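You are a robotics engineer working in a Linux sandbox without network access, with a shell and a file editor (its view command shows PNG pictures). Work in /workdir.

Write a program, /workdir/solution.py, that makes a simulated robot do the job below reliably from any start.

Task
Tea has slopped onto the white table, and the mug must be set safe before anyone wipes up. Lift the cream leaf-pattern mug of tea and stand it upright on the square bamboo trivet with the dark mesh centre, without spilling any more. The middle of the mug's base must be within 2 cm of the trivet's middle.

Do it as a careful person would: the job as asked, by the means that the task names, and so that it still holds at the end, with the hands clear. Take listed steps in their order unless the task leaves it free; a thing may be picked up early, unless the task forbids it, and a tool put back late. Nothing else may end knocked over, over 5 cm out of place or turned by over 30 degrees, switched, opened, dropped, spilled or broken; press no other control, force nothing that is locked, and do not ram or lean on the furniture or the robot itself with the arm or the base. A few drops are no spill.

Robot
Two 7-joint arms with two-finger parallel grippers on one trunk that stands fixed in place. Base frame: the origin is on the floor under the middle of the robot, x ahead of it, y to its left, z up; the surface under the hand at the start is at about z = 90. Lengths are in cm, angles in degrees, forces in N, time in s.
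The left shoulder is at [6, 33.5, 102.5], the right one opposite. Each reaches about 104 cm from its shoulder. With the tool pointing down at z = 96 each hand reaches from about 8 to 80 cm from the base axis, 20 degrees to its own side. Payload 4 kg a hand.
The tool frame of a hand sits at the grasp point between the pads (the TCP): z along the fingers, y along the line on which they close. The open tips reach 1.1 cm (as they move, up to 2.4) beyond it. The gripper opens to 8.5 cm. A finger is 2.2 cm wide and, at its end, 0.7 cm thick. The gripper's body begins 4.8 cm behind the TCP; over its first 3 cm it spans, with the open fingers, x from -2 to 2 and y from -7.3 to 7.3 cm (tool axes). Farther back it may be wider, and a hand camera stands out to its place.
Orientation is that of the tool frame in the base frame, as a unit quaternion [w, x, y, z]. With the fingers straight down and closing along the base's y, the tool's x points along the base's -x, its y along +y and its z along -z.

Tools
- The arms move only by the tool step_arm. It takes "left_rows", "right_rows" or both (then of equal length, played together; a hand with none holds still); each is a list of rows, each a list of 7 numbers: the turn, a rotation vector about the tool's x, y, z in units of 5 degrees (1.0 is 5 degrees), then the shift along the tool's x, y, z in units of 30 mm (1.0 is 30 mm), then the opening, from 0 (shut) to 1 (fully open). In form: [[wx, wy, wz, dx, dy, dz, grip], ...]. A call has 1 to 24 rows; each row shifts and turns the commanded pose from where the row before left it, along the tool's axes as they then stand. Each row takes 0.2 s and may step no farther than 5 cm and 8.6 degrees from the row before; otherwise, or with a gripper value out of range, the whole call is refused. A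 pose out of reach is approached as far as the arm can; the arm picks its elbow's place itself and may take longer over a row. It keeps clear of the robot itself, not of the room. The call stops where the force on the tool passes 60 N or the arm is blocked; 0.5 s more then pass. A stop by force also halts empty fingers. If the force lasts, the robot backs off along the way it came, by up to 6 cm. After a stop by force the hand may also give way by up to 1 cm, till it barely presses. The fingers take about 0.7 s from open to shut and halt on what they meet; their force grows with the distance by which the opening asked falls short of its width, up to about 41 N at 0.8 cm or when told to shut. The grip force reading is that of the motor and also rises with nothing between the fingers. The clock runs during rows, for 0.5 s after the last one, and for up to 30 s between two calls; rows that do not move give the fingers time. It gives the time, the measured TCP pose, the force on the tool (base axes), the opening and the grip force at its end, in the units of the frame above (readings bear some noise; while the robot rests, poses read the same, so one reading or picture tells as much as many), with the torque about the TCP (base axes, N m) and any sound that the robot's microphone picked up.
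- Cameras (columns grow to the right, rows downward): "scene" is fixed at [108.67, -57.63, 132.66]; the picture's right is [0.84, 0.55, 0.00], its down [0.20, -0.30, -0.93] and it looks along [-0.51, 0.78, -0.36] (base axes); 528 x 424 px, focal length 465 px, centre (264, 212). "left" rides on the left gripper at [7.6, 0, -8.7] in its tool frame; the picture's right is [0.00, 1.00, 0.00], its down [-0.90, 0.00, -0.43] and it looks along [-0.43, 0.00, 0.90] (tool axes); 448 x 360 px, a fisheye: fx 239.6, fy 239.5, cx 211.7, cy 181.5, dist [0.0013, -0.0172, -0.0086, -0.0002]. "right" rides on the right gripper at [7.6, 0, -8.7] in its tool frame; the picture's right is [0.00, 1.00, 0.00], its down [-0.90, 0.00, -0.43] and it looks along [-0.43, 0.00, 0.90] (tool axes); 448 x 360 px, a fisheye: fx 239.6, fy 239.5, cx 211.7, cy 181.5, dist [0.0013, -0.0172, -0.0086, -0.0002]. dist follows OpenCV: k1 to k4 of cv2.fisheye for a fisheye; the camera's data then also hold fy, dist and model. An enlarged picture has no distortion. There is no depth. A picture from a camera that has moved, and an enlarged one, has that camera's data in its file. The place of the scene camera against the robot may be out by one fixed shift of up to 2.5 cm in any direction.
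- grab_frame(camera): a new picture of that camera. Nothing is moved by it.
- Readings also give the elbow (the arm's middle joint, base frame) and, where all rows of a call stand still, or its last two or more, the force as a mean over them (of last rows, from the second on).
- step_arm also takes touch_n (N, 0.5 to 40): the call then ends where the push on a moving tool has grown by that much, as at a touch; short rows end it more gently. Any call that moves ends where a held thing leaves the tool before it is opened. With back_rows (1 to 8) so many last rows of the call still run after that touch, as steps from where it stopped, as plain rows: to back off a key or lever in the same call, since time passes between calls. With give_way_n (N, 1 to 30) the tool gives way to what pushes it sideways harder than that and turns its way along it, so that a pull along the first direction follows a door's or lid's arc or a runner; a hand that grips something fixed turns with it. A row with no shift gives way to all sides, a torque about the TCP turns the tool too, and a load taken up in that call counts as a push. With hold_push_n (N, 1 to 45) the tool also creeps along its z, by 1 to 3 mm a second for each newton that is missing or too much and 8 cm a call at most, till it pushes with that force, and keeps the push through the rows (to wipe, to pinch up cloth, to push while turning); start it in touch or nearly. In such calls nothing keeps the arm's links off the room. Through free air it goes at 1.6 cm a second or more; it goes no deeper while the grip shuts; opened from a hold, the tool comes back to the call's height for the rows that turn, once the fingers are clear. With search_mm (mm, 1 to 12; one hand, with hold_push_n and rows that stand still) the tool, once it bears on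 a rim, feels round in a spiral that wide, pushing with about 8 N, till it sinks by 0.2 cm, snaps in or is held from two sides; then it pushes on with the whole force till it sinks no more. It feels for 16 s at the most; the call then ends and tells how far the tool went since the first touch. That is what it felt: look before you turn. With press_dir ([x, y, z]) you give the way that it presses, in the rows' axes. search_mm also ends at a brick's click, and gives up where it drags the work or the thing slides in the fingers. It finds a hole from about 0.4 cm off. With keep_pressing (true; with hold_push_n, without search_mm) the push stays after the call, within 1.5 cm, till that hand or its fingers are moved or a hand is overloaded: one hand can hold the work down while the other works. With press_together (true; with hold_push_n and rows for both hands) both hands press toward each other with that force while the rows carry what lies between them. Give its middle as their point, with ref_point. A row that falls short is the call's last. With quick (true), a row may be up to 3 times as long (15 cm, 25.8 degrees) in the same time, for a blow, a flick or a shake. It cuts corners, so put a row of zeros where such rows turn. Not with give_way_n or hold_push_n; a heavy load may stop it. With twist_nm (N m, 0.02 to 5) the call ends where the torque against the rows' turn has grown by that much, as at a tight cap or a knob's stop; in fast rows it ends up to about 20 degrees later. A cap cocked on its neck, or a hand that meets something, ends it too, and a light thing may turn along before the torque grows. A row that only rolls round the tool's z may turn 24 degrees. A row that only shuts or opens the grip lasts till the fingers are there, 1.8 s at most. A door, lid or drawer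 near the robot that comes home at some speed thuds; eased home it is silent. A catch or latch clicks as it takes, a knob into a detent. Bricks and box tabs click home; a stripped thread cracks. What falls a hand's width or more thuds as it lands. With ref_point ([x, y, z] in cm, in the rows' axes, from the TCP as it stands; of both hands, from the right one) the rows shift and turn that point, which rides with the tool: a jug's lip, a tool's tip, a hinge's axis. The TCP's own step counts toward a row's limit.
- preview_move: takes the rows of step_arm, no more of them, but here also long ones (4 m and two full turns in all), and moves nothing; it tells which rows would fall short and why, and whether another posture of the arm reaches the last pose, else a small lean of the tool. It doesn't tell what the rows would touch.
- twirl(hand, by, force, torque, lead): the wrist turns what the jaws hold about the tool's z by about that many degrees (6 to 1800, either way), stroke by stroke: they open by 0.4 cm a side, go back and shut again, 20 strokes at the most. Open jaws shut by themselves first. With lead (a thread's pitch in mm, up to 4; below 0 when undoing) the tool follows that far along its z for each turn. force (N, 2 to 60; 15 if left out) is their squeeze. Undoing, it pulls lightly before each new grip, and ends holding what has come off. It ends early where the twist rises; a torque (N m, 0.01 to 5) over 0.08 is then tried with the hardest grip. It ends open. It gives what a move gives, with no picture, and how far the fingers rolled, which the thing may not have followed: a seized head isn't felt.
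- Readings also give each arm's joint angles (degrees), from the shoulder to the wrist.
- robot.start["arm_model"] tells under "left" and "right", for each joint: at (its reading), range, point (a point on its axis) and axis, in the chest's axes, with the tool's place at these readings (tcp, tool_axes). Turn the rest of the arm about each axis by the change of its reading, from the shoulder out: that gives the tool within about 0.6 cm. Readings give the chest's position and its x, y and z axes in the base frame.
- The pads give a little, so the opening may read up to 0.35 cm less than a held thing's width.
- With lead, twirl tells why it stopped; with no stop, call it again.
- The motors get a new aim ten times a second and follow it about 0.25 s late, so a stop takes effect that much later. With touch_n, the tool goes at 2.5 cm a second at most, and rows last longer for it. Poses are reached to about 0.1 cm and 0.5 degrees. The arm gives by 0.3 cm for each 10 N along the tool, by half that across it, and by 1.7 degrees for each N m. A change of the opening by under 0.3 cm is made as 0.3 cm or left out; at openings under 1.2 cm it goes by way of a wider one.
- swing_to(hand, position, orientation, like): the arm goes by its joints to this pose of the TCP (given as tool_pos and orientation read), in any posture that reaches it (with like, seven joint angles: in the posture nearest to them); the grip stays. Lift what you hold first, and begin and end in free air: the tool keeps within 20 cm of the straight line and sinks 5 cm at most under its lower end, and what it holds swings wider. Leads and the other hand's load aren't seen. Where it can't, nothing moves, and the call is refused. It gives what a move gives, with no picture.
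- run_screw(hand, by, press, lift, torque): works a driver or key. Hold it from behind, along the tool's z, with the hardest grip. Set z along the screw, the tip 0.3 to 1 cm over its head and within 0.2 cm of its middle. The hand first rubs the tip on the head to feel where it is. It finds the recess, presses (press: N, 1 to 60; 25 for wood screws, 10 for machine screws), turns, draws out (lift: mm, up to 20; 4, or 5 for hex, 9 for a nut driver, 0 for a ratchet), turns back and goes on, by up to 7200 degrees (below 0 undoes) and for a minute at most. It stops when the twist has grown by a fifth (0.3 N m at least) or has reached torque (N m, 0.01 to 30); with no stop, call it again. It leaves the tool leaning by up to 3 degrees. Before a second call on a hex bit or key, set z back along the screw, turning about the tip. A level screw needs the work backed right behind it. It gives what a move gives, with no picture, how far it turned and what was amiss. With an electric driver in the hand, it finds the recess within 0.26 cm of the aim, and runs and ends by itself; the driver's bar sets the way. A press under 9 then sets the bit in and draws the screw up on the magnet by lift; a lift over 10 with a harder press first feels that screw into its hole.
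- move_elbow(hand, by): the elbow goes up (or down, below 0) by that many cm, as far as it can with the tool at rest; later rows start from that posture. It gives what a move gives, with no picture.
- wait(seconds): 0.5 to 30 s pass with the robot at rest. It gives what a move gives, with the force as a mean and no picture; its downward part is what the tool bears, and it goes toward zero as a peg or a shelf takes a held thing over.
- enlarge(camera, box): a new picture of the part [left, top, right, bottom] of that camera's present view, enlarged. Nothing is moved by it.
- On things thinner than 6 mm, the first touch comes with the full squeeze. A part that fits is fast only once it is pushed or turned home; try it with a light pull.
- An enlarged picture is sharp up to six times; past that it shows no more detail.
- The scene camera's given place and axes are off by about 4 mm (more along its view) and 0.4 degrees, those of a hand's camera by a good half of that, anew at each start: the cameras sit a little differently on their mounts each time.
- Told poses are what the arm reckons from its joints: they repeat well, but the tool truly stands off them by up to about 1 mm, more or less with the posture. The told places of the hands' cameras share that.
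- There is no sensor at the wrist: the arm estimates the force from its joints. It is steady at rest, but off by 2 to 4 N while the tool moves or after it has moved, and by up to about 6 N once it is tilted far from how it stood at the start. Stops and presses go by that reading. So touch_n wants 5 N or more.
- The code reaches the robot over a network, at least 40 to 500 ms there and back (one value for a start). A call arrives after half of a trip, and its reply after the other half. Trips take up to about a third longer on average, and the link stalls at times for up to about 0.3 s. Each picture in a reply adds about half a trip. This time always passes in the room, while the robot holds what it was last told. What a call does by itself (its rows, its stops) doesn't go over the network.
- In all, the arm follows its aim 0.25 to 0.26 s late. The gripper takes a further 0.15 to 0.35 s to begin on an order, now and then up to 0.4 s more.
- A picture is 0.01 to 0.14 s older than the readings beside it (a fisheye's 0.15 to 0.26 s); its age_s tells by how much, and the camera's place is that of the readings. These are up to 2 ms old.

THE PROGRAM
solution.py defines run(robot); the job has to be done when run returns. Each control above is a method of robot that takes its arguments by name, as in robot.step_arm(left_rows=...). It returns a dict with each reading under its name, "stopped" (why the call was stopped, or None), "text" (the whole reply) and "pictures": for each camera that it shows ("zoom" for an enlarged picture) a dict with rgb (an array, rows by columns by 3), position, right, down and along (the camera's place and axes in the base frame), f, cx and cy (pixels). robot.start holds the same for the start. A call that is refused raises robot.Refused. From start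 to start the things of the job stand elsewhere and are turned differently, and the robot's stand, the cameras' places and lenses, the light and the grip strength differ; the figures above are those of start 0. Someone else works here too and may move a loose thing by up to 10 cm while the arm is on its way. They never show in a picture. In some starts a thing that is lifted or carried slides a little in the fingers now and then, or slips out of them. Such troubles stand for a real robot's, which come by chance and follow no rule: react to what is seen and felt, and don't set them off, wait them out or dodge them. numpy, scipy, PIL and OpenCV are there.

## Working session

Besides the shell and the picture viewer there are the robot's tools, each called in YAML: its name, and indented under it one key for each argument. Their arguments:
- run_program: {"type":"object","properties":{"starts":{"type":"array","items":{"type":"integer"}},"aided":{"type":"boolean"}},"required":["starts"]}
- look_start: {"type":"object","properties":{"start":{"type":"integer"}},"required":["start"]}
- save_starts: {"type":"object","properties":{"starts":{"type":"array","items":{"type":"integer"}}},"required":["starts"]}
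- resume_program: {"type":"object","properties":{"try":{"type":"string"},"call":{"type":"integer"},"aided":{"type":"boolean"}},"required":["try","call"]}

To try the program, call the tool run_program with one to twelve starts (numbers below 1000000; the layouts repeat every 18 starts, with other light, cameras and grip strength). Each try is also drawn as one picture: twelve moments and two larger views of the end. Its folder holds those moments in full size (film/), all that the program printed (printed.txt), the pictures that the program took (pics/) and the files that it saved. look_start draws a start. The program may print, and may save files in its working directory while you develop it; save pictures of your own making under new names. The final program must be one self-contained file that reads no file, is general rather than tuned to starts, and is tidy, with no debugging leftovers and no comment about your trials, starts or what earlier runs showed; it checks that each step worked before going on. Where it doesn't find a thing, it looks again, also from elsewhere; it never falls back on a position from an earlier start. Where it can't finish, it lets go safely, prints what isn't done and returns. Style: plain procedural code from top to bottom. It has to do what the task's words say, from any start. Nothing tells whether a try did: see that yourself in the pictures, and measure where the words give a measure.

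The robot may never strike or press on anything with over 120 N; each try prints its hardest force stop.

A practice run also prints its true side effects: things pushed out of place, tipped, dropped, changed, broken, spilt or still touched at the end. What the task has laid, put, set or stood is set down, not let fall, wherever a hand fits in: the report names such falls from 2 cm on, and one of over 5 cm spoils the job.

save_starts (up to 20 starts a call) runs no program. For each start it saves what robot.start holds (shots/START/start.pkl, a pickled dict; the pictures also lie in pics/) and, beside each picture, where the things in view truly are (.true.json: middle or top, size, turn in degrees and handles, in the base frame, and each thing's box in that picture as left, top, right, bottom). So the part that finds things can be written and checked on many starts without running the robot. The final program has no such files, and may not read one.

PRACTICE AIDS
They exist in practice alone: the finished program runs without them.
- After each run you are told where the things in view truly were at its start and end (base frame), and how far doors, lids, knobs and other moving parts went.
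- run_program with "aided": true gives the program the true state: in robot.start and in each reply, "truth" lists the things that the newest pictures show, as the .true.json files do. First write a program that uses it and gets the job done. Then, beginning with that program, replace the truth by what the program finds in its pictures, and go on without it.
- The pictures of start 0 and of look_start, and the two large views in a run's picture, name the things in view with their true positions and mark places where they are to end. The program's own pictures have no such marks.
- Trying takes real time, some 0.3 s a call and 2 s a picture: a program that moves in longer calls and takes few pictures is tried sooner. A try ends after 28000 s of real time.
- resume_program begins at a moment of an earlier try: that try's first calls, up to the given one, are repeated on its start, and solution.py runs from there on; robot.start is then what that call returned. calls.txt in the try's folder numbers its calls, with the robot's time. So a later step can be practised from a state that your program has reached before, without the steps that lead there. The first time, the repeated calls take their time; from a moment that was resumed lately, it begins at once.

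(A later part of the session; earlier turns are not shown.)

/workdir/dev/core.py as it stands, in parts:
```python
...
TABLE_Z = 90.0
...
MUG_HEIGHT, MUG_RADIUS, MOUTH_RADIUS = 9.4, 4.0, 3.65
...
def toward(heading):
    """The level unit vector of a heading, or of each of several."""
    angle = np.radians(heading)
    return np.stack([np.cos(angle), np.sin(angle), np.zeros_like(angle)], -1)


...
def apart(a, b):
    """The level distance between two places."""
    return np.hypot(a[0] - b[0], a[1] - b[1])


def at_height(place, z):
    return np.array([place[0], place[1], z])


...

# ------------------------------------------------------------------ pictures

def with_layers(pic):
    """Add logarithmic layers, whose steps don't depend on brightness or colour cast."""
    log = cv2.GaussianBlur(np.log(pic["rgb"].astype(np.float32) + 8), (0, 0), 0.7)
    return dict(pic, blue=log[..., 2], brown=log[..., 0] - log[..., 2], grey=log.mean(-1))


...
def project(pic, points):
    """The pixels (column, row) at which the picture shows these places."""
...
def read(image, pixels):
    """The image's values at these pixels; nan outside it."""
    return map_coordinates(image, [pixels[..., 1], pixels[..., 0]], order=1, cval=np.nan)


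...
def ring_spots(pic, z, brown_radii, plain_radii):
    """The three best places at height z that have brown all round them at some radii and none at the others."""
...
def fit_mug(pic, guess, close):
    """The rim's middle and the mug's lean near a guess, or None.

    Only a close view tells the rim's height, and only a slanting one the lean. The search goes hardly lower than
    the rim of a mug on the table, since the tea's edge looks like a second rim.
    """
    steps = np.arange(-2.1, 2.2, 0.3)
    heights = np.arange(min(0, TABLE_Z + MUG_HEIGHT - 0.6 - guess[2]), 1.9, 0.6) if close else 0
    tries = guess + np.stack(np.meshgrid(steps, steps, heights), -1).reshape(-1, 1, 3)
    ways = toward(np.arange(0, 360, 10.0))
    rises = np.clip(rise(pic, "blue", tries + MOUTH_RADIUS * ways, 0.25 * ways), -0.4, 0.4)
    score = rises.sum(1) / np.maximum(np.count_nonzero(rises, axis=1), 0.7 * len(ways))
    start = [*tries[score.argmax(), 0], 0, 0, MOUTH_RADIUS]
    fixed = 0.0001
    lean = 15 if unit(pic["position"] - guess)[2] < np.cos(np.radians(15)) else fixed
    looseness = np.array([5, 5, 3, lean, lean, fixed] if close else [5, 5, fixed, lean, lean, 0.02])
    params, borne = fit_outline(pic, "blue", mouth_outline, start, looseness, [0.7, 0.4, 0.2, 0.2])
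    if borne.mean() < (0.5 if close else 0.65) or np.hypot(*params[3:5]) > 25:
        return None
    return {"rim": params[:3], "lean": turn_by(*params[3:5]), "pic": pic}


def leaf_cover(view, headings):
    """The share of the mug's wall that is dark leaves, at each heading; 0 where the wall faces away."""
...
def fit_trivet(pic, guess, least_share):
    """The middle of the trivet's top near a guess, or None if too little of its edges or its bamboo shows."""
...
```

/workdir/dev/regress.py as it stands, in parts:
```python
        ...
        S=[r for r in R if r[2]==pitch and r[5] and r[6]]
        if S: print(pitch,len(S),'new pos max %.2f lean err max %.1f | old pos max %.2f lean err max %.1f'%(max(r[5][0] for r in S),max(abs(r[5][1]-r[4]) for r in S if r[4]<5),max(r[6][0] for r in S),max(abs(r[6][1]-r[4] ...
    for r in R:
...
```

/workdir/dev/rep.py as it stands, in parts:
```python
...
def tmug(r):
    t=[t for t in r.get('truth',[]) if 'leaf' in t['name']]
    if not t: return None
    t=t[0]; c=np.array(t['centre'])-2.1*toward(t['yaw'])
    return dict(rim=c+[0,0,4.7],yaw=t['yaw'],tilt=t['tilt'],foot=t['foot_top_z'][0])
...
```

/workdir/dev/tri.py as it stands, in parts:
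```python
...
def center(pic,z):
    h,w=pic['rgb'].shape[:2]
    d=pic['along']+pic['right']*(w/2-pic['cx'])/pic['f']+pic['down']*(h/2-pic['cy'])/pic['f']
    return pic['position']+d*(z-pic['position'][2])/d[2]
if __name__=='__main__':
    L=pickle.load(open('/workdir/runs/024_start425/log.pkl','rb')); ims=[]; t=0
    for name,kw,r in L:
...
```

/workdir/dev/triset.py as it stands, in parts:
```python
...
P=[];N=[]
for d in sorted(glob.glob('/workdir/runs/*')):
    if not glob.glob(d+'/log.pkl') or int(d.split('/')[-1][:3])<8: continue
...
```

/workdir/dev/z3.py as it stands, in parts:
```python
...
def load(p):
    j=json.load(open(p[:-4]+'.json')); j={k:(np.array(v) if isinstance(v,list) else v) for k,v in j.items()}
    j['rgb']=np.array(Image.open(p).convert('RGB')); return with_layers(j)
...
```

View /workdir/dev/ends_035_036.png

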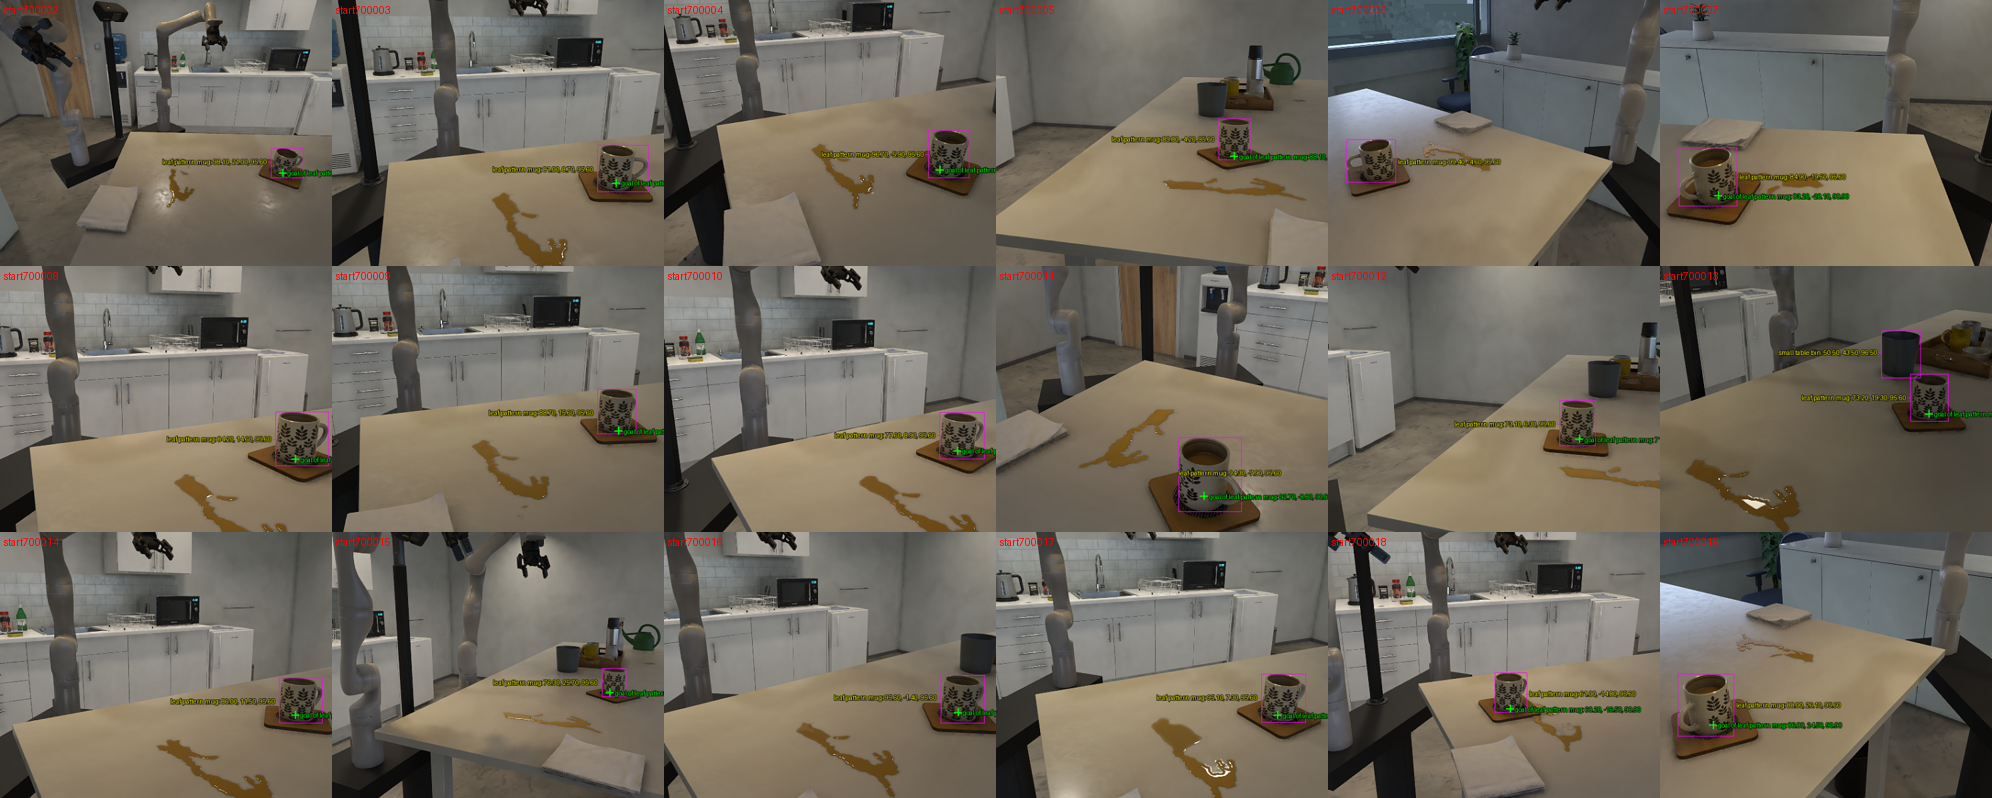

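View /workdir/runs/036_start700015/film.png

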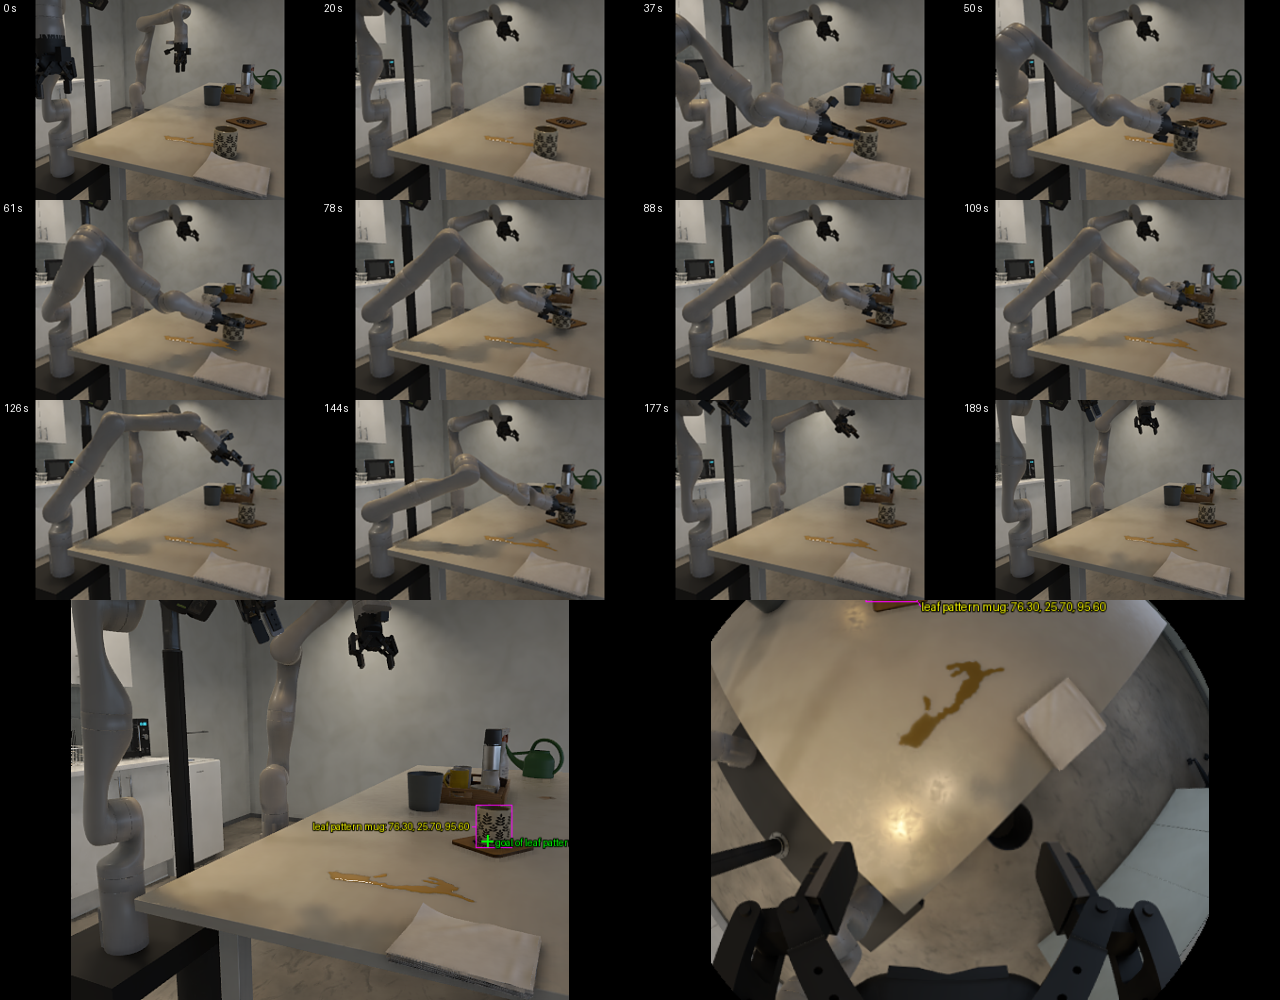

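```bash
cd /workdir; cat > dev/z6.py <<'EOF'
import sys; sys.path.insert(0,'/workdir/dev')
from z3 import load
from core import *
import glob
from PIL import Image, ImageDraw
d='runs/036_start700015'; tri=np.array([76.6,23.8,90.9]); rim=np.array([76.7,23.65,100.3]); tiles=[]
fs=sorted(glob.glob(d+'/pics/*.png')); names=[f.split('/')[-1] for f in fs]
i0=[i for i,n in enumerate(names) if 'left' in n and i+1<len(names) and 'right' in names[i+1] and 'zoom' in names[i+2]]
for i in i0[1:]:
    pics={'left':load(fs[i]),'right':load(fs[i+1])}
    spots=[ring_spots(p,TABLE_Z+MUG_HEIGHT,[1.2,2.7],[4.6]) for p in pics.values()]
    spot=[f[r] for r in range(3) for f in spots if r<len(f)][0]
    print(names[i],'spot',np.round(spot-rim,1))
    j=i+2
    while j<len(fs) and 'zoom' in names[j]:
        pic=load(fs[j]); eye=pic['position']; v=fit_mug(pic,spot,False); t=fit_trivet(pic,tri,0.25)
        m=None if not v else eye+(v['rim']-eye)*(100.3-eye[2])/(v['rim'][2]-eye[2])
        print('  ',names[j],'L' if eye[1]>0 else 'R','mug',None if m is None else (np.round((m-rim)[:2],1),round(float(np.degrees(np.arccos(v['lean'][2,2]))),1)),'trivet',None if t is None else np.round((t-tri)[:2],1))
        if len(tiles)<4:
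            im=Image.fromarray(np.clip(pic['rgb']*1.5,0,255).astype(np.uint8)); dr=ImageDraw.Draw(im)
            if v:
                for q in project(pic,v['rim']+MOUTH_RADIUS*toward(np.arange(0,360,10.))@v['lean'].T): dr.ellipse([q[0]-1,q[1]-1,q[0]+1,q[1]+1],fill='lime')
            tiles.append(im.resize((360,360)))
        j+=1
sheet=Image.new('RGB',(1440,360))
for i,t in enumerate(tiles): sheet.paste(t,(i*360,0))
sheet.save('dev/z6.png')
EOF
python3 dev/z6.py
```

```text
093_left.png spot [ 1.3 -0.6 -0.9]
   095_zoom.png L mug (array([ 0.3, -0.1]), 2.0) trivet [ 0.6 -0.4]
   096_zoom.png R mug (array([-1.6, -3. ]), 3.8) trivet [0.6 1.3]
   097_zoom.png L mug (array([ 0.2, -0.3]), 2.4) trivet [ 0.4 -0.2]
   098_zoom.png R mug None trivet [0.6 1.3]
127_left.png spot [ 1.3 -0.6 -0.9]
   129_zoom.png L mug (array([0.3, 0. ]), 2.2) trivet [ 0.6 -0.3]
   130_zoom.png R mug None trivet [0.7 1.3]
   131_zoom.png L mug (array([0.4, 0. ]), 2.4) trivet [ 0.4 -0.2]
135_left.png spot [ 0.8 -0.6 -0.9]
   137_zoom.png L mug (array([0.3, 0. ]), 4.1) trivet [ 0.4 -0.3]
   138_zoom.png R mug None trivet [0.3 0.8]
   139_zoom.png L mug (array([ 0.2, -0.2]), 4.0) trivet [ 0.4 -0.2]
143_left.png spot [ 1.3 -0.1 -0.9]
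   145_zoom.png L mug (array([0.2, 0.1]), 2.9) trivet [ 0.4 -0.1]
   146_zoom.png L mug (array([ 0.2, -0.1]), 2.9) trivet [ 0.4 -0.1]
```

View /workdir/dev/z6.png

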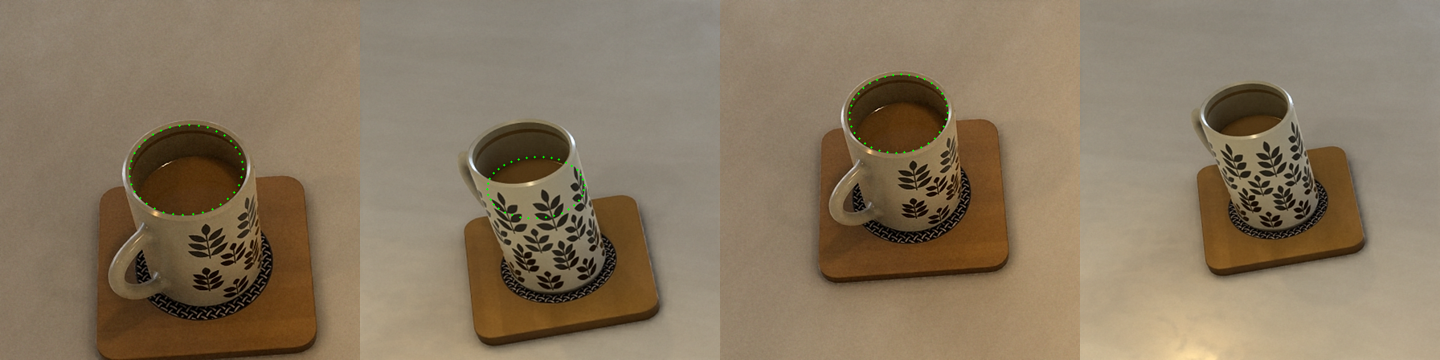

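```bash
cd /workdir; cat > dev/mugwin.py <<'EOF'
import pickle,sys,glob,numpy as np,importlib.util
sys.path.insert(0,'/workdir/dev')
from core import *
import core
from rep import tmug
from tri import center
from multiprocessing import Pool
src=open('/workdir/dev/core.py').read()
wide={}; exec(src.replace("steps = np.arange(-2.1, 2.2, 0.3)","steps = np.arange(-2.1, 2.2, 0.3) if close else np.arange(-3.9, 4, 0.3)"),wide)
def one(d):
    L=pickle.load(open(d+'/log.pkl','rb')); m=None; out=[]; insurvey=False
    for name,kw,r in L:
        m=tmug(r) or m
        if name=='>survey': insurvey=True
        if name=='<survey': insurvey=False
        if name=='enlarge' and insurvey and m:
            z=r['pictures']['zoom']; c=center(z,96.4)
            half=z['rgb'].shape[1]/2/z['f']*np.linalg.norm(c-z['position'])
            if apart(c,m['rim'])>5 and half>30: continue
            pic=with_layers(z); spot=at_height(c,99.4); res=[]
            if len(out)>=8: break
            for f in (core.fit_mug,wide['fit_mug']):
                v=f(pic,spot,False); eye=pic['position']
                res.append(np.nan if not v else apart(eye+(v['rim']-eye)*(m['rim'][2]-eye[2])/(v['rim'][2]-eye[2]),m['rim']))
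            out.append((d.split('/')[-1],apart(spot,m['rim']),*res))
    return out
if __name__=='__main__':
    ds=[d for d in sorted(glob.glob('/workdir/runs/*')) if glob.glob(d+'/log.pkl') and int(d.split('/')[-1][:3])>=8]
    with Pool(2) as p: R=sum(p.map(one,ds,2),[])
    A=np.array([r[1:] for r in R]); near=A[:,0]<3; far=A[:,0]>8
    for k,n in ((1,'now'),(2,'wide')):
        e=A[near,k]; print(n,'near',near.sum(),'none',np.isnan(e).sum(),'>1.8',(e>1.8).sum(),'max %.1f'%np.nanmax(e),'| elsewhere',far.sum(),'false',(A[far,k]>3).sum(),'| between wrong',(A[~near&~far,k]>1.8).sum(),'of',(~near&~far).sum())
    from z3 import load
    for n in (96,130,138):
        pic=load(f'/workdir/runs/036_start700015/pics/{n:03d}_zoom.png'); v=wide['fit_mug'](pic,np.array([78,23.05,99.4]),False); eye=pic['position']
        print(n,v and np.round(eye+(v['rim']-eye)*(100.3-eye[2])/(v['rim'][2]-eye[2])-[76.7,23.65,100.3],1))
EOF
time timeout 570 python3 dev/mugwin.py
```

```text
now near 183 none 27 >1.8 0 max 1.3 | elsewhere 257 false 1 | between wrong 2 of 239
wide near 183 none 1 >1.8 0 max 1.3 | elsewhere 257 false 3 | between wrong 0 of 239
96 [0.2 0.8 0.0]
130 [0.3 1.3 0.0]
138 [0.2 0.7 0.0]
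real	0m45.947s
user	1m20.535s
sys	0m4.839s
```

```bash
cd /workdir; cat > dev/mugwin2.py <<'EOF'
from mugwin import *
def two(d):
    L=pickle.load(open(d+'/log.pkl','rb')); m=None; out=[]; insurvey=False; n=0
    for name,kw,r in L:
        m=tmug(r) or m
        if name=='>survey': insurvey=True
        if name=='<survey': insurvey=False
        if name=='enlarge' and insurvey and m:
            z=r['pictures']['zoom']; c=center(z,96.4); spot=at_height(c,99.4)
            if apart(spot,m['rim'])<8: continue
            n+=1; pic=with_layers(z); v=wide['fit_mug'](pic,spot,False)
            if v: out.append((d.split('/')[-1],r.get('t'),np.round(v['rim'],1).tolist(),np.round(m['rim'],1).tolist(),int((leaf_cover(v,np.arange(0,360,3.0))>0.15).sum()),round(z['rgb'].shape[1]/2/z['f']*np.linalg.norm(c-z['position'])),core.fit_mug(pic,spot,False) is not None))
    return out
if __name__=='__main__':
    ds=[d for d in sorted(glob.glob('/workdir/runs/*')) if glob.glob(d+'/log.pkl') and int(d.split('/')[-1][:3])>=8]
    with Pool(2) as p:
        for r in sum(p.map(two,ds,2),[]): print(r)
EOF
cd dev; timeout 570 python3 mugwin2.py; head -30 regress.py
```

```text
('010_start124', None, [56.3, -20.9, 99.4], [73.2, -21.8, 99.4], 0, 14, False)
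('012_start160', None, [56.8, -20.7, 99.4], [79.0, -23.6, 99.4], 0, 14, True)
('019_start257', None, [76.6, -24.8, 99.4], [54.6, -17.6, 99.4], 5, 15, False)
('019_start257', None, [76.3, -24.7, 99.4], [54.8, -18.0, 99.4], 0, 15, False)
import sys,glob,numpy as np,collections
sys.path.insert(0,'/workdir/dev')
from core import *
from steep import cases
from multiprocessing import Pool
def one(d):
    out=[]; prev=None
    rng=np.random.default_rng(1)
    for c in [c for c in cases(d) for _ in range(2 if c['plan']['grip'][0]==20 else 8)]:
        pic=with_layers(dict(c['pic'])); pose=c['pose']; pic['position']=pic['position']+pose[1]@c['off']
        pic["blue"][int(project(pic, pose[0] + pose[1] @ PALM_EDGE)[1]):] = np.nan
        t=c['true']['rim']; held=apart(pose[0],t)<1.5
        g=t.copy()+[.2,-.2,0]
        if held and pose[0][2]>98: g[2]=pose[0][2]+c['plan']['grip'][1]
        g=g+rng.uniform(-.4,.4,3)
        r=fit_mug(pic,g,True)
        ang=lambda r: np.degrees(np.arccos(min(1,r['lean'][2,2])))
        o=c['res']
        out.append((d.split('/')[-1],c['t'],c['plan']['grip'][0],held,c['true']['tilt'],
            None if not r else (np.linalg.norm(r['rim']-t),ang(r)), None if not o else (np.linalg.norm(o['rim']-t),ang(o))))
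    return out
if __name__=='__main__':
    ds=sorted(d for a in sys.argv[1:] for d in glob.glob('/workdir/runs/'+a) if glob.glob(d+'/log.pkl'))
    with Pool(4) as p: R=sum(p.map(one,ds),[])
    print(len(R))
    for pitch in (20,32,45,50):
        S=[r for r in R if r[2]==pitch and r[5] and r[6]]
        if S: print(pitch,len(S),'new pos max %.2f lean err max %.1f | old pos max %.2f lean err max %.1f'%(max(r[5][0] for r in S),max(abs(r[5][1]-r[4]) for r in S if r[4]<5),max(r[6][0] for r in S),max(abs(r[6][1]-r[4]) for r in S if r[4]<5)))
    for r in R:
        if not r[5] or r[5][0]>0.9: print(r)
```

```bash
cd /workdir; python3 - <<'EOF'
p='dev/core.py'; s=open(p).read()
a="    steps = np.arange(-2.1, 2.2, 0.3)\n"
assert s.count(a)==1
s=s.replace(a,"    steps = np.arange(-2.1, 2.2, 0.3) if close else np.arange(-3.9, 4.0, 0.3)\n")
open(p,'w').write(s)
EOF
diff dev/final_v4.py dev/core.py; cp dev/core.py dev/final_v5.py; cp dev/core.py solution.py; python3 -c "import ast;ast.parse(open('solution.py').read())"; python3 -c "print(810000%18)"
```

```text
207c207
<     steps = np.arange(-2.1, 2.2, 0.3)
---
>     steps = np.arange(-2.1, 2.2, 0.3) if close else np.arange(-3.9, 4.0, 0.3)
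0
```

run_program:
  starts: [810000,810001,810002,810003,810004,810005,810006,810007,810008]
  aided: false

```text
start 810000: the program ran to its end; ended at 148 s after 83 calls; force stops 0; side effects: none; picture: runs/037_start810000/film.png
truly, at the start (base frame, cm): leaf pattern mug middle [65.5, -8.0, 94.7], turned 57.0 degrees; bamboo trivet top [97.1, 19.4, 90.9], turned -83.0 degrees
truly, at the end (base frame, cm): leaf pattern mug middle [98.0, 21.2, 95.6], turned 53.0 degrees; bamboo trivet top [97.1, 19.4, 90.9], turned -84.0 degrees
Done: the mug stands 0.2 cm from the trivet's middle.

start 810001: the program ran to its end; ended at 105 s after 92 calls; force stops 0; side effects: none; picture: runs/037_start810001/film.png
truly, at the start (base frame, cm): leaf pattern mug middle [44.7, -20.9, 94.7], turned 57.0 degrees; bamboo trivet top [79.3, 7.8, 90.9], turned -67.0 degrees; bamboo trivet middle [79.1, 7.8, 90.4], turned -63.0 degrees; paper napkin middle [61.4, -47.7, 91.2], its own corners [[61.8, -35.7, 91.1], [49.7, -45.3, 91.2], [61.1, -59.7, 91.0], [73.2, -50.1, 91.2]], 100% lying open; paper napkin middle [61.7, -47.8, 91.5], its own corners [[61.7, -36.3, 93.2], [49.9, -45.8, 91.4], [61.7, -59.8, 91.4], [73.6, -49.8, 91.5]], 100% lying open; paper napkin middle [61.6, -47.6, 90.8], its own corners [[61.8, -35.6, 90.8], [49.8, -45.4, 90.8], [61.5, -59.6, 90.7], [73.5, -49.8, 90.8]], 100% lying open; paper napkin middle [62.1, -47.8, 91.3], its own corners [[61.9, -35.8, 91.3], [50.2, -46.0, 91.3], [62.2, -59.9, 91.2], [73.9, -49.7, 91.3]], 100% lying open; paper napkin middle [61.7, -47.4, 90.3], its own corners [[61.9, -35.4, 90.3], [49.8, -45.2, 90.3], [61.5, -59.4, 90.1], [73.5, -49.7, 90.3]], 100%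 lying open; paper napkin middle [62.0, -47.9, 91.0], its own corners [[62.1, -35.9, 91.0], [50.2, -45.8, 91.0], [62.0, -59.9, 90.9], [73.9, -50.0, 91.0]], 100% lying open; paper napkin middle [61.8, -47.9, 90.5], its own corners [[61.9, -35.8, 90.5], [50.0, -45.7, 90.5], [61.8, -59.9, 90.4], [73.7, -50.0, 90.5]], 100% lying open; paper napkin middle [61.7, -47.9, 90.4], its own corners [[62.0, -35.9, 90.4], [49.9, -45.5, 90.4], [61.4, -59.9, 90.2], [73.5, -50.3, 90.4]], 100% lying open; paper napkin middle [61.7, -47.6, 90.1], its own corners [[61.5, -35.6, 90.1], [49.8, -45.8, 90.0], [62.0, -59.6, 89.9], [73.6, -49.3, 90.1]], 100% lying open; paper napkin middle [62.0, -47.6, 90.2], its own corners [[61.8, -35.6, 90.2], [50.1, -45.8, 90.1], [62.2, -59.7, 90.0], [73.9, -49.5, 90.2]], 100% lying open
truly, at the end (base frame, cm): leaf pattern mug middle [80.9, 8.7, 95.6], turned 31.0 degrees; bamboo trivet top [79.3, 7.8, 90.9], turned -67.0 degrees
Done: the mug stands 0.1 cm from the trivet's middle.

start 810002: the program ran to its end; ended at 131 s after 71 calls; force stops 0; side effects: none; picture: runs/037_start810002/film.png
truly, at the start (base frame, cm): leaf pattern mug middle [80.4, -33.3, 94.7], turned 57.0 degrees; bamboo trivet top [95.7, -7.3, 90.9], turned -19.0 degrees; paper napkin middle [65.0, -44.2, 91.2], its own corners [[65.3, -32.1, 91.1], [53.2, -41.8, 91.2], [64.6, -56.2, 91.0], [76.8, -46.6, 91.2]], 100% lying open; paper napkin middle [65.3, -44.3, 91.5], its own corners [[65.2, -32.8, 93.2], [53.4, -42.2, 91.4], [65.3, -56.3, 91.4], [77.1, -46.3, 91.5]], 100% lying open; paper napkin middle [65.2, -44.0, 90.8], its own corners [[65.3, -32.0, 90.8], [53.3, -41.9, 90.8], [65.0, -56.1, 90.7], [77.0, -46.2, 90.8]], 100%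 lying open; paper napkin middle [65.6, -44.3, 91.3], its own corners [[65.4, -32.3, 91.3], [53.7, -42.4, 91.3], [65.8, -56.3, 91.2], [77.5, -46.2, 91.3]], 100% lying open; paper napkin middle [65.2, -43.9, 90.3], its own corners [[65.4, -31.9, 90.3], [53.4, -41.6, 90.3], [65.0, -55.9, 90.1], [77.0, -46.1, 90.3]], 100% lying open; paper napkin middle [65.6, -44.4, 91.0], its own corners [[65.6, -32.3, 91.0], [53.7, -42.3, 91.0], [65.5, -56.4, 90.9], [77.4, -46.4, 91.0]], 100% lying open; paper napkin middle [65.5, -44.5, 90.9], its own corners [[65.2, -32.4, 90.9], [53.6, -42.7, 90.9], [65.7, -56.5, 90.8], [77.4, -46.2, 90.9]], 100% lying open; paper napkin middle [65.2, -44.4, 90.4], its own corners [[65.6, -32.3, 90.4], [53.4, -42.0, 90.4], [64.9, -56.4, 90.2], [77.0, -46.7, 90.4]], 100% lying open; paper napkin middle [65.4, -44.3, 90.5], its own corners [[65.5, -32.3, 90.5], [53.5, -42.2, 90.5], [65.3, -56.3, 90.4], [77.2, -46.4, 90.5]], 100% lying open; paper napkin middle [65.4, -44.5, 90.7], its own corners [[65.3, -32.5, 90.7], [53.6, -42.7, 90.6], [65.6, -56.6, 90.5], [77.3, -46.4, 90.7]], 100% lying open; paper napkin middle [65.3, -44.0, 90.1], its own corners [[65.0, -32.0, 90.1], [53.4, -42.3, 90.0], [65.6, -56.1, 89.9], [77.2, -45.8, 90.1]], 100% lying open; paper napkin middle [65.5, -44.1, 90.2], its own corners [[65.3, -32.1, 90.2], [53.6, -42.3, 90.1], [65.7, -56.1, 90.0], [77.4, -45.9, 90.2]], 100% lying open
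truly, at the end (base frame, cm): leaf pattern mug middle [96.6, -5.7, 95.6], turned 56.0 degrees; bamboo trivet top [95.7, -7.3, 90.9], turned -19.0 degrees
Done: the mug stands 0.1 cm from the trivet's middle.

start 810003: the program ran to its end; ended at 113 s after 79 calls; force stops 0; side effects: none; picture: runs/037_start810003/film.png
truly, at the start (base frame, cm): leaf pattern mug middle [58.9, -32.1, 94.7], turned 57.0 degrees; bamboo trivet top [88.1, -4.9, 90.9], turned 168.0 degrees
truly, at the end (base frame, cm): leaf pattern mug middle [89.7, -3.7, 95.6], turned 35.0 degrees; bamboo trivet top [88.1, -4.9, 90.9], turned 168.0 degrees
Done: the mug stands 0.1 cm from the trivet's middle.

start 810004: the program ran to its end; ended at 152 s after 108 calls; force stops 0; side effects: none; picture: runs/037_start810004/film.png
truly, at the start (base frame, cm): leaf pattern mug middle [57.5, -10.3, 94.7], turned 57.0 degrees; bamboo trivet top [98.4, -5.6, 90.9], turned -73.0 degrees
truly, at the end (base frame, cm): leaf pattern mug middle [99.5, -4.8, 95.6], turned 26.0 degrees; bamboo trivet top [98.4, -5.6, 90.9], turned -73.0 degrees
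The fingers have slid on the mug; setting the mug down for a new grip.
Done: the mug stands 0.6 cm from the trivet's middle.

start 810005: the program ran to its end; ended at 88 s after 72 calls; force stops 0; side effects: none; picture: runs/037_start810005/film.png
truly, at the start (base frame, cm): leaf pattern mug middle [55.8, -15.6, 94.7], turned 57.0 degrees; bamboo trivet top [83.2, -20.1, 90.9], turned 34.0 degrees; paper napkin middle [68.5, -47.7, 91.2], its own corners [[68.9, -35.7, 91.1], [56.7, -45.3, 91.2], [68.2, -59.7, 91.0], [80.3, -50.1, 91.2]], 100% lying open; paper napkin middle [68.8, -47.8, 91.5], its own corners [[68.8, -36.3, 93.2], [57.0, -45.7, 91.4], [68.8, -59.8, 91.4], [80.6, -49.8, 91.5]], 100% lying open; paper napkin middle [68.7, -47.6, 90.8], its own corners [[68.9, -35.6, 90.8], [56.9, -45.4, 90.8], [68.6, -59.6, 90.7], [80.5, -49.8, 90.8]], 100% lying open
truly, at the end (base frame, cm): leaf pattern mug middle [85.0, -19.5, 95.6], turned 17.0 degrees; bamboo trivet top [83.2, -20.1, 90.9], turned 34.0 degrees
Done: the mug stands 0.1 cm from the trivet's middle.

start 810006: the program ran to its end; ended at 105 s after 76 calls; force stops 0; side effects: none; picture: runs/037_start810006/film.png
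truly, at the start (base frame, cm): leaf pattern mug middle [62.7, -13.8, 94.7], turned 57.0 degrees; bamboo trivet top [82.9, 13.7, 90.9], turned -39.0 degrees; bamboo trivet middle [82.7, 13.7, 90.4], turned -35.0 degrees
truly, at the end (base frame, cm): leaf pattern mug middle [84.1, 14.6, 95.6], turned 42.0 degrees; bamboo trivet top [82.9, 13.7, 90.9], turned -39.0 degrees
Done: the mug stands 0.5 cm from the trivet's middle.

start 810007: the program ran to its end; ended at 121 s after 79 calls; force stops 0; side effects: none; picture: runs/037_start810007/film.png
truly, at the start (base frame, cm): leaf pattern mug middle [78.6, -24.6, 94.7], turned 57.0 degrees; bamboo trivet top [88.6, 14.0, 90.9], turned -65.0 degrees; paper napkin middle [65.0, -44.2, 91.2], its own corners [[65.3, -32.1, 91.1], [53.2, -41.8, 91.2], [64.6, -56.2, 91.0], [76.8, -46.6, 91.2]], 100% lying open; paper napkin middle [65.3, -44.3, 91.5], its own corners [[65.2, -32.8, 93.2], [53.4, -42.2, 91.4], [65.3, -56.3, 91.4], [77.1, -46.3, 91.5]], 100% lying open; paper napkin middle [65.2, -44.1, 90.8], its own corners [[65.3, -32.0, 90.8], [53.3, -41.9, 90.8], [65.0, -56.1, 90.7], [77.0, -46.2, 90.8]], 100% lying open; paper napkin middle [65.6, -44.3, 91.3], its own corners [[65.4, -32.3, 91.3], [53.7, -42.4, 91.3], [65.8, -56.3, 91.2], [77.5, -46.2, 91.3]], 100% lying open; paper napkin middle [65.2, -43.9, 90.3], its own corners [[65.4, -31.9, 90.3], [53.4, -41.6, 90.3], [65.0, -55.9, 90.1], [77.0, -46.1, 90.3]], 100% lying open; paper napkin middle [65.2, -44.4, 90.4], its own corners [[65.5, -32.3, 90.4], [53.4, -42.0, 90.4], [64.9, -56.4, 90.2], [77.0, -46.7, 90.4]], 100% lying open; paper napkin middle [65.3, -44.0, 90.1], its own corners [[65.0, -32.0, 90.1], [53.4, -42.3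, 90.0], [65.6, -56.1, 89.9], [77.2, -45.8, 90.1]], 100% lying open
truly, at the end (base frame, cm): leaf pattern mug middle [89.5, 15.3, 95.6], turned 57.0 degrees; bamboo trivet top [88.6, 14.0, 90.9], turned -65.0 degrees
Done: the mug stands 0.6 cm from the trivet's middle.

start 810008: the program ran to its end; ended at 107 s after 79 calls; force stops 0; side effects: none; picture: runs/037_start810008/film.png
truly, at the start (base frame, cm): leaf pattern mug middle [44.9, -16.6, 94.7], turned 57.0 degrees; bamboo trivet top [76.1, 7.8, 90.9], turned -39.0 degrees
truly, at the end (base frame, cm): leaf pattern mug middle [77.6, 8.7, 95.6], turned 24.0 degrees; bamboo trivet top [76.1, 7.8, 90.9], turned -39.0 degrees
Done: the mug stands 0.1 cm from the trivet's middle.
```

run_program:
  starts: [810009,810010,810011,810012,810013,810014,810015,810016,810017]
  aided: false

```text
start 810009: the program ran to its end; ended at 111 s after 79 calls; force stops 0; side effects: none; picture: runs/038_start810009/film.png
truly, at the start (base frame, cm): leaf pattern mug middle [56.2, -23.6, 94.7], turned 57.0 degrees; bamboo trivet top [92.7, -8.8, 90.9], turned 94.0 degrees; paper napkin middle [65.0, -44.2, 91.2], its own corners [[65.3, -32.1, 91.1], [53.2, -41.8, 91.2], [64.6, -56.2, 91.0], [76.8, -46.6, 91.2]], 100% lying open; paper napkin middle [65.3, -44.3, 91.5], its own corners [[65.2, -32.8, 93.2], [53.4, -42.2, 91.4], [65.3, -56.3, 91.4], [77.1, -46.3, 91.5]], 100% lying open; paper napkin middle [65.2, -44.0, 90.8], its own corners [[65.3, -32.0, 90.8], [53.3, -41.9, 90.8], [65.0, -56.1, 90.7], [77.0, -46.2, 90.8]], 100% lying open; paper napkin middle [65.6, -44.3, 91.3], its own corners [[65.4, -32.3, 91.3], [53.7, -42.4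, 91.3], [65.8, -56.3, 91.2], [77.5, -46.2, 91.3]], 100% lying open; paper napkin middle [65.2, -43.9, 90.3], its own corners [[65.4, -31.9, 90.3], [53.4, -41.6, 90.3], [65.0, -55.9, 90.1], [77.0, -46.1, 90.3]], 100% lying open; paper napkin middle [65.5, -44.5, 90.9], its own corners [[65.2, -32.4, 90.9], [53.6, -42.7, 90.9], [65.7, -56.5, 90.8], [77.4, -46.2, 90.9]], 100% lying open; paper napkin middle [65.3, -44.0, 90.1], its own corners [[65.0, -32.0, 90.1], [53.4, -42.3, 90.0], [65.6, -56.1, 89.9], [77.2, -45.8, 90.1]], 100% lying open; paper napkin middle [65.5, -44.1, 90.2], its own corners [[65.3, -32.1, 90.2], [53.6, -42.3, 90.1], [65.7, -56.1, 90.0], [77.4, -45.9, 90.2]], 100% lying open
truly, at the end (base frame, cm): leaf pattern mug middle [94.5, -7.9, 95.6], turned 25.0 degrees; bamboo trivet top [92.7, -8.8, 90.9], turned 94.0 degrees
Done: the mug stands 0.2 cm from the trivet's middle.

start 810010: the program ran to its end; ended at 157 s after 100 calls; force stops 0; side effects: none; picture: runs/038_start810010/film.png
truly, at the start (base frame, cm): leaf pattern mug middle [49.0, -14.2, 94.7], turned 57.0 degrees; bamboo trivet top [71.7, 5.2, 90.9], turned -44.0 degrees; paper napkin middle [65.0, -44.2, 91.2], its own corners [[65.3, -32.1, 91.1], [53.2, -41.8, 91.2], [64.6, -56.2, 91.0], [76.8, -46.6, 91.2]], 100% lying open; paper napkin middle [65.3, -44.3, 91.5], its own corners [[65.2, -32.8, 93.2], [53.4, -42.2, 91.4], [65.3, -56.3, 91.4], [77.1, -46.3, 91.5]], 100% lying open; paper napkin middle [65.2, -44.1, 90.8], its own corners [[65.3, -32.0, 90.8], [53.3, -41.9, 90.8], [65.0, -56.1, 90.7], [77.0, -46.2, 90.8]], 100% lying open; paper napkin middle [65.6, -44.3, 91.3], its own corners [[65.4, -32.3, 91.3], [53.7, -42.4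, 91.3], [65.8, -56.3, 91.2], [77.5, -46.2, 91.3]], 100% lying open; paper napkin middle [65.2, -43.9, 90.3], its own corners [[65.4, -31.9, 90.3], [53.4, -41.6, 90.3], [65.0, -55.9, 90.1], [77.0, -46.1, 90.3]], 100% lying open; paper napkin middle [65.6, -44.4, 91.0], its own corners [[65.6, -32.4, 91.0], [53.7, -42.3, 91.0], [65.5, -56.4, 90.9], [77.4, -46.5, 91.0]], 100% lying open; paper napkin middle [65.4, -44.3, 90.5], its own corners [[65.5, -32.3, 90.5], [53.5, -42.2, 90.5], [65.3, -56.3, 90.4], [77.2, -46.4, 90.5]], 100% lying open; paper napkin middle [65.2, -44.4, 90.4], its own corners [[65.5, -32.3, 90.4], [53.4, -42.0, 90.4], [64.9, -56.4, 90.2], [77.0, -46.7, 90.4]], 100% lying open; paper napkin middle [65.3, -44.0, 90.1], its own corners [[65.0, -32.0, 90.1], [53.4, -42.3, 90.0], [65.6, -56.1, 89.9], [77.2, -45.8, 90.1]], 100% lying open
truly, at the end (base frame, cm): leaf pattern mug middle [73.3, 6.0, 95.6], turned 22.0 degrees
The fingers have slid on the mug; setting the mug down for a new grip.
Done: the mug stands 0.2 cm from the trivet's middle.

start 810011: the program ran to its end; ended at 122 s after 79 calls; force stops 0; side effects: none; picture: runs/038_start810011/film.png
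truly, at the start (base frame, cm): leaf pattern mug middle [86.1, -21.3, 94.7], turned 102.0 degrees; bamboo trivet top [73.5, 17.4, 90.9], turned 129.0 degrees; small table bin middle [50.5, 43.5, 96.5], turned -90.0 degrees
truly, at the end (base frame, cm): leaf pattern mug middle [73.2, 19.3, 95.6], turned 101.0 degrees; bamboo trivet top [73.5, 17.4, 90.9], turned 129.0 degrees; small table bin middle [50.5, 43.5, 96.5], turned -90.0 degrees
Done: the mug stands 0.2 cm from the trivet's middle.

start 810012: the program ran to its end; ended at 105 s after 80 calls; force stops 0; side effects: none; picture: runs/038_start810012/film.png
truly, at the start (base frame, cm): leaf pattern mug middle [56.9, -19.9, 94.7], turned 57.0 degrees; bamboo trivet top [84.3, 10.6, 90.9], turned 82.0 degrees; paper napkin middle [61.4, -47.7, 91.2], its own corners [[61.8, -35.7, 91.1], [49.7, -45.3, 91.2], [61.1, -59.7, 91.0], [73.2, -50.1, 91.2]], 100% lying open; paper napkin middle [61.7, -47.8, 91.5], its own corners [[61.7, -36.3, 93.2], [49.9, -45.8, 91.4], [61.7, -59.8, 91.4], [73.6, -49.8, 91.5]], 100% lying open; paper napkin middle [62.1, -47.8, 91.3], its own corners [[61.9, -35.8, 91.3], [50.2, -46.0, 91.3], [62.2, -59.9, 91.2], [73.9, -49.7, 91.3]], 100% lying open; paper napkin middle [61.6, -47.6, 90.8], its own corners [[61.8, -35.6, 90.8], [49.8, -45.4, 90.8], [61.5, -59.6, 90.7], [73.5, -49.8, 90.8]], 100% lying open; paper napkin middle [61.9, -48.0, 90.9], its own corners [[61.7, -36.0, 90.9], [50.0, -46.2, 90.9], [62.2, -60.0, 90.8], [73.8, -49.8, 90.9]], 100% lying open; paper napkin middle [62.0, -47.9, 91.0], its own corners [[62.1, -35.9, 91.0], [50.2, -45.8, 91.0], [62.0, -59.9, 90.9], [73.9, -50.0, 91.0]], 100% lying open; paper napkin middle [61.9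, -48.1, 90.7], its own corners [[61.7, -36.1, 90.7], [50.0, -46.2, 90.6], [62.1, -60.1, 90.5], [73.8, -50.0, 90.7]], 100% lying open; paper napkin middle [61.7, -47.9, 90.4], its own corners [[62.0, -35.9, 90.4], [49.9, -45.5, 90.4], [61.4, -59.9, 90.2], [73.5, -50.3, 90.4]], 100% lying open; paper napkin middle [61.7, -47.4, 90.3], its own corners [[61.9, -35.4, 90.3], [49.8, -45.2, 90.3], [61.5, -59.4, 90.1], [73.5, -49.7, 90.3]], 100% lying open; paper napkin middle [61.7, -47.6, 90.1], its own corners [[61.5, -35.6, 90.1], [49.8, -45.8, 90.0], [62.0, -59.6, 89.9], [73.6, -49.3, 90.1]], 100% lying open; paper napkin middle [62.0, -47.6, 90.2], its own corners [[61.8, -35.6, 90.2], [50.1, -45.8, 90.1], [62.2, -59.7, 90.0], [73.9, -49.5, 90.2]], 100% lying open
truly, at the end (base frame, cm): leaf pattern mug middle [86.0, 11.6, 95.6], turned 39.0 degrees; bamboo trivet top [84.3, 10.6, 90.9], turned 82.0 degrees
Done: the mug stands 0.1 cm from the trivet's middle.

start 810013: the program ran to its end; ended at 138 s after 80 calls; force stops 0; side effects: none; picture: runs/038_start810013/film.png
truly, at the start (base frame, cm): leaf pattern mug middle [72.3, -18.2, 94.7], turned 102.0 degrees; bamboo trivet top [76.6, 23.8, 90.9], turned 140.0 degrees; bamboo trivet middle [76.7, 23.8, 90.4], turned 144.0 degrees; paper napkin middle [77.2, -35.3, 91.2], its own corners [[68.9, -26.5, 91.1], [67.1, -41.9, 91.2], [85.4, -44.0, 91.0], [87.2, -28.7, 91.2]], 100% lying open; paper napkin middle [77.5, -35.2, 91.5], its own corners [[69.3, -27.1, 93.2], [67.6, -42.1, 91.4], [85.9, -43.6, 91.4], [87.2, -28.2, 91.5]], 100% lying open; paper napkin middle [77.2, -35.1, 90.8], its own corners [[68.8, -26.5, 90.8], [67.3, -41.9, 90.8], [85.6, -43.7, 90.7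], [87.1, -28.3, 90.8]], 100% lying open; paper napkin middle [77.1, -34.9, 90.3], its own corners [[68.8, -26.3, 90.3], [67.2, -41.7, 90.3], [85.5, -43.6, 90.1], [87.1, -28.2, 90.3]], 100% lying open; paper napkin middle [77.7, -34.9, 91.3], its own corners [[69.1, -26.6, 91.3], [68.0, -42.0, 91.3], [86.3, -43.3, 91.2], [87.5, -27.9, 91.3]], 100% lying open; paper napkin middle [77.7, -35.0, 91.0], its own corners [[69.3, -26.5, 91.0], [67.9, -41.9, 91.0], [86.2, -43.5, 90.9], [87.6, -28.1, 91.0]], 100% lying open; paper napkin middle [77.3, -35.0, 90.1], its own corners [[68.6, -26.7, 90.1], [67.7, -42.2, 90.0], [86.0, -43.3, 89.9], [87.0, -27.8, 90.1]], 100% lying open; paper napkin middle [77.7, -35.2, 90.9], its own corners [[69.0, -26.8, 90.9], [68.0, -42.3, 90.9], [86.4, -43.5, 90.8], [87.4, -28.0, 90.9]], 100% lying open; paper napkin middle [77.6, -35.1, 90.5], its own corners [[69.1, -26.5, 90.5], [67.7, -42.0, 90.5], [86.0, -43.7, 90.4], [87.4, -28.2, 90.5]], 100% lying open; paper napkin middle [77.5, -34.9, 90.2], its own corners [[68.9, -26.5, 90.2], [67.8, -42.0, 90.1], [86.2, -43.2, 90.0], [87.2, -27.8, 90.2]], 100% lying open; paper napkin middle [77.5, -35.3, 90.4], its own corners [[69.2, -26.5, 90.4], [67.5, -41.9, 90.4], [85.8, -44.0, 90.2], [87.5, -28.6, 90.4]], 100% lying open; paper napkin middle [77.8, -35.2, 90.7], its own corners [[69.2, -26.9, 90.7], [68.0, -42.3, 90.6], [86.4, -43.6, 90.5], [87.5, -28.2, 90.7]], 100% lying open
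truly, at the end (base frame, cm): leaf pattern mug middle [76.5, 25.7, 95.6], turned 97.0 degrees; bamboo trivet top [76.6, 23.8, 90.9], turned 140.0 degrees
Done: the mug stands 0.1 cm from the trivet's middle.

start 810014: the program ran to its end; ended at 97 s after 73 calls; force stops 0; side effects: none; picture: runs/038_start810014/film.png
truly, at the start (base frame, cm): leaf pattern mug middle [68.0, 4.9, 94.7], turned 57.0 degrees; bamboo trivet top [93.9, -2.1, 90.9], turned -4.0 degrees; paper napkin middle [61.4, -47.7, 91.2], its own corners [[61.8, -35.7, 91.1], [49.7, -45.3, 91.2], [61.1, -59.7, 91.0], [73.2, -50.1, 91.2]], 100% lying open; paper napkin middle [61.7, -47.8, 91.5], its own corners [[61.7, -36.3, 93.2], [49.9, -45.8, 91.4], [61.7, -59.8, 91.4], [73.6, -49.8, 91.5]], 100% lying open; paper napkin middle [61.6, -47.6, 90.8], its own corners [[61.8, -35.6, 90.8], [49.8, -45.4, 90.8], [61.5, -59.6, 90.7], [73.5, -49.8, 90.8]], 100% lying open; paper napkin middle [61.7, -47.4, 90.3], its own corners [[61.9, -35.4, 90.3], [49.8, -45.2, 90.3], [61.5, -59.4, 90.1], [73.5, -49.7, 90.3]], 100% lying open; paper napkin middle [62.1, -47.8, 91.3], its own corners [[61.9, -35.8, 91.3], [50.2, -46.0, 91.3], [62.2, -59.9, 91.2], [73.9, -49.7, 91.3]], 100% lying open; paper napkin middle [62.0, -47.9, 91.0], its own corners [[62.1, -35.9, 91.0], [50.2, -45.8, 91.0], [62.0, -59.9, 90.9], [73.9, -50.0, 91.0]], 100% lying open; paper napkin middle [61.7, -47.6, 90.1], its own corners [[61.5, -35.6, 90.1], [49.8, -45.8, 90.0], [62.0, -59.6, 89.9], [73.6, -49.3, 90.1]], 100% lying open; paper napkin middle [61.8, -47.9, 90.5], its own corners [[61.9, -35.8, 90.5], [50.0, -45.7, 90.5], [61.8, -59.9, 90.4], [73.7, -50.0, 90.5]], 100% lying open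; paper napkin middle [61.7, -47.9, 90.4], its own corners [[62.0, -35.9, 90.4], [49.9, -45.5, 90.4], [61.4, -59.9, 90.2], [73.5, -50.3, 90.4]], 100% lying open; paper napkin middle [62.0, -47.6, 90.2], its own corners [[61.8, -35.6, 90.2], [50.1, -45.8, 90.1], [62.2, -59.7, 90.0], [73.9, -49.5, 90.2]], 100% lying open
truly, at the end (base frame, cm): leaf pattern mug middle [94.8, -0.5, 95.6], turned 46.0 degrees; bamboo trivet top [94.0, -2.3, 90.9], turned -4.0 degrees
Done: the mug stands 0.6 cm from the trivet's middle.

start 810015: the program ran to its end; ended at 114 s after 95 calls; force stops 0; side effects: none; picture: runs/038_start810015/film.png
truly, at the start (base frame, cm): leaf pattern mug middle [69.5, -13.8, 94.7], turned 57.0 degrees; bamboo trivet top [93.8, 5.8, 90.9], turned -42.0 degrees
truly, at the end (base frame, cm): leaf pattern mug middle [94.9, 7.2, 95.6], turned 45.0 degrees; bamboo trivet top [93.7, 5.8, 90.9], turned -42.0 degrees
Done: the mug stands 0.2 cm from the trivet's middle.

start 810016: the program ran to its end; ended at 87 s after 67 calls; force stops 0; side effects: none; picture: runs/038_start810016/film.png
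truly, at the start (base frame, cm): leaf pattern mug middle [80.1, -21.8, 94.7], turned 57.0 degrees; bamboo trivet top [60.2, -16.5, 90.9], turned -140.0 degrees; bamboo trivet middle [60.2, -16.4, 90.4], turned -136.0 degrees
truly, at the end (base frame, cm): leaf pattern mug middle [60.5, -14.6, 95.6], turned 68.0 degrees; bamboo trivet top [60.2, -16.5, 90.9], turned -140.0 degrees
Done: the mug stands 0.4 cm from the trivet's middle.

start 810017: the program ran to its end; ended at 108 s after 72 calls; force stops 0; side effects: none; picture: runs/038_start810017/film.png
truly, at the start (base frame, cm): leaf pattern mug middle [72.5, 7.7, 94.7], turned 57.0 degrees; bamboo trivet top [86.8, 24.5, 90.9], turned 10.0 degrees
truly, at the end (base frame, cm): leaf pattern mug middle [87.7, 25.7, 95.6], turned 55.0 degrees; bamboo trivet top [86.8, 24.5, 90.9], turned 10.0 degrees
Done: the mug stands 0.3 cm from the trivet's middle.
```

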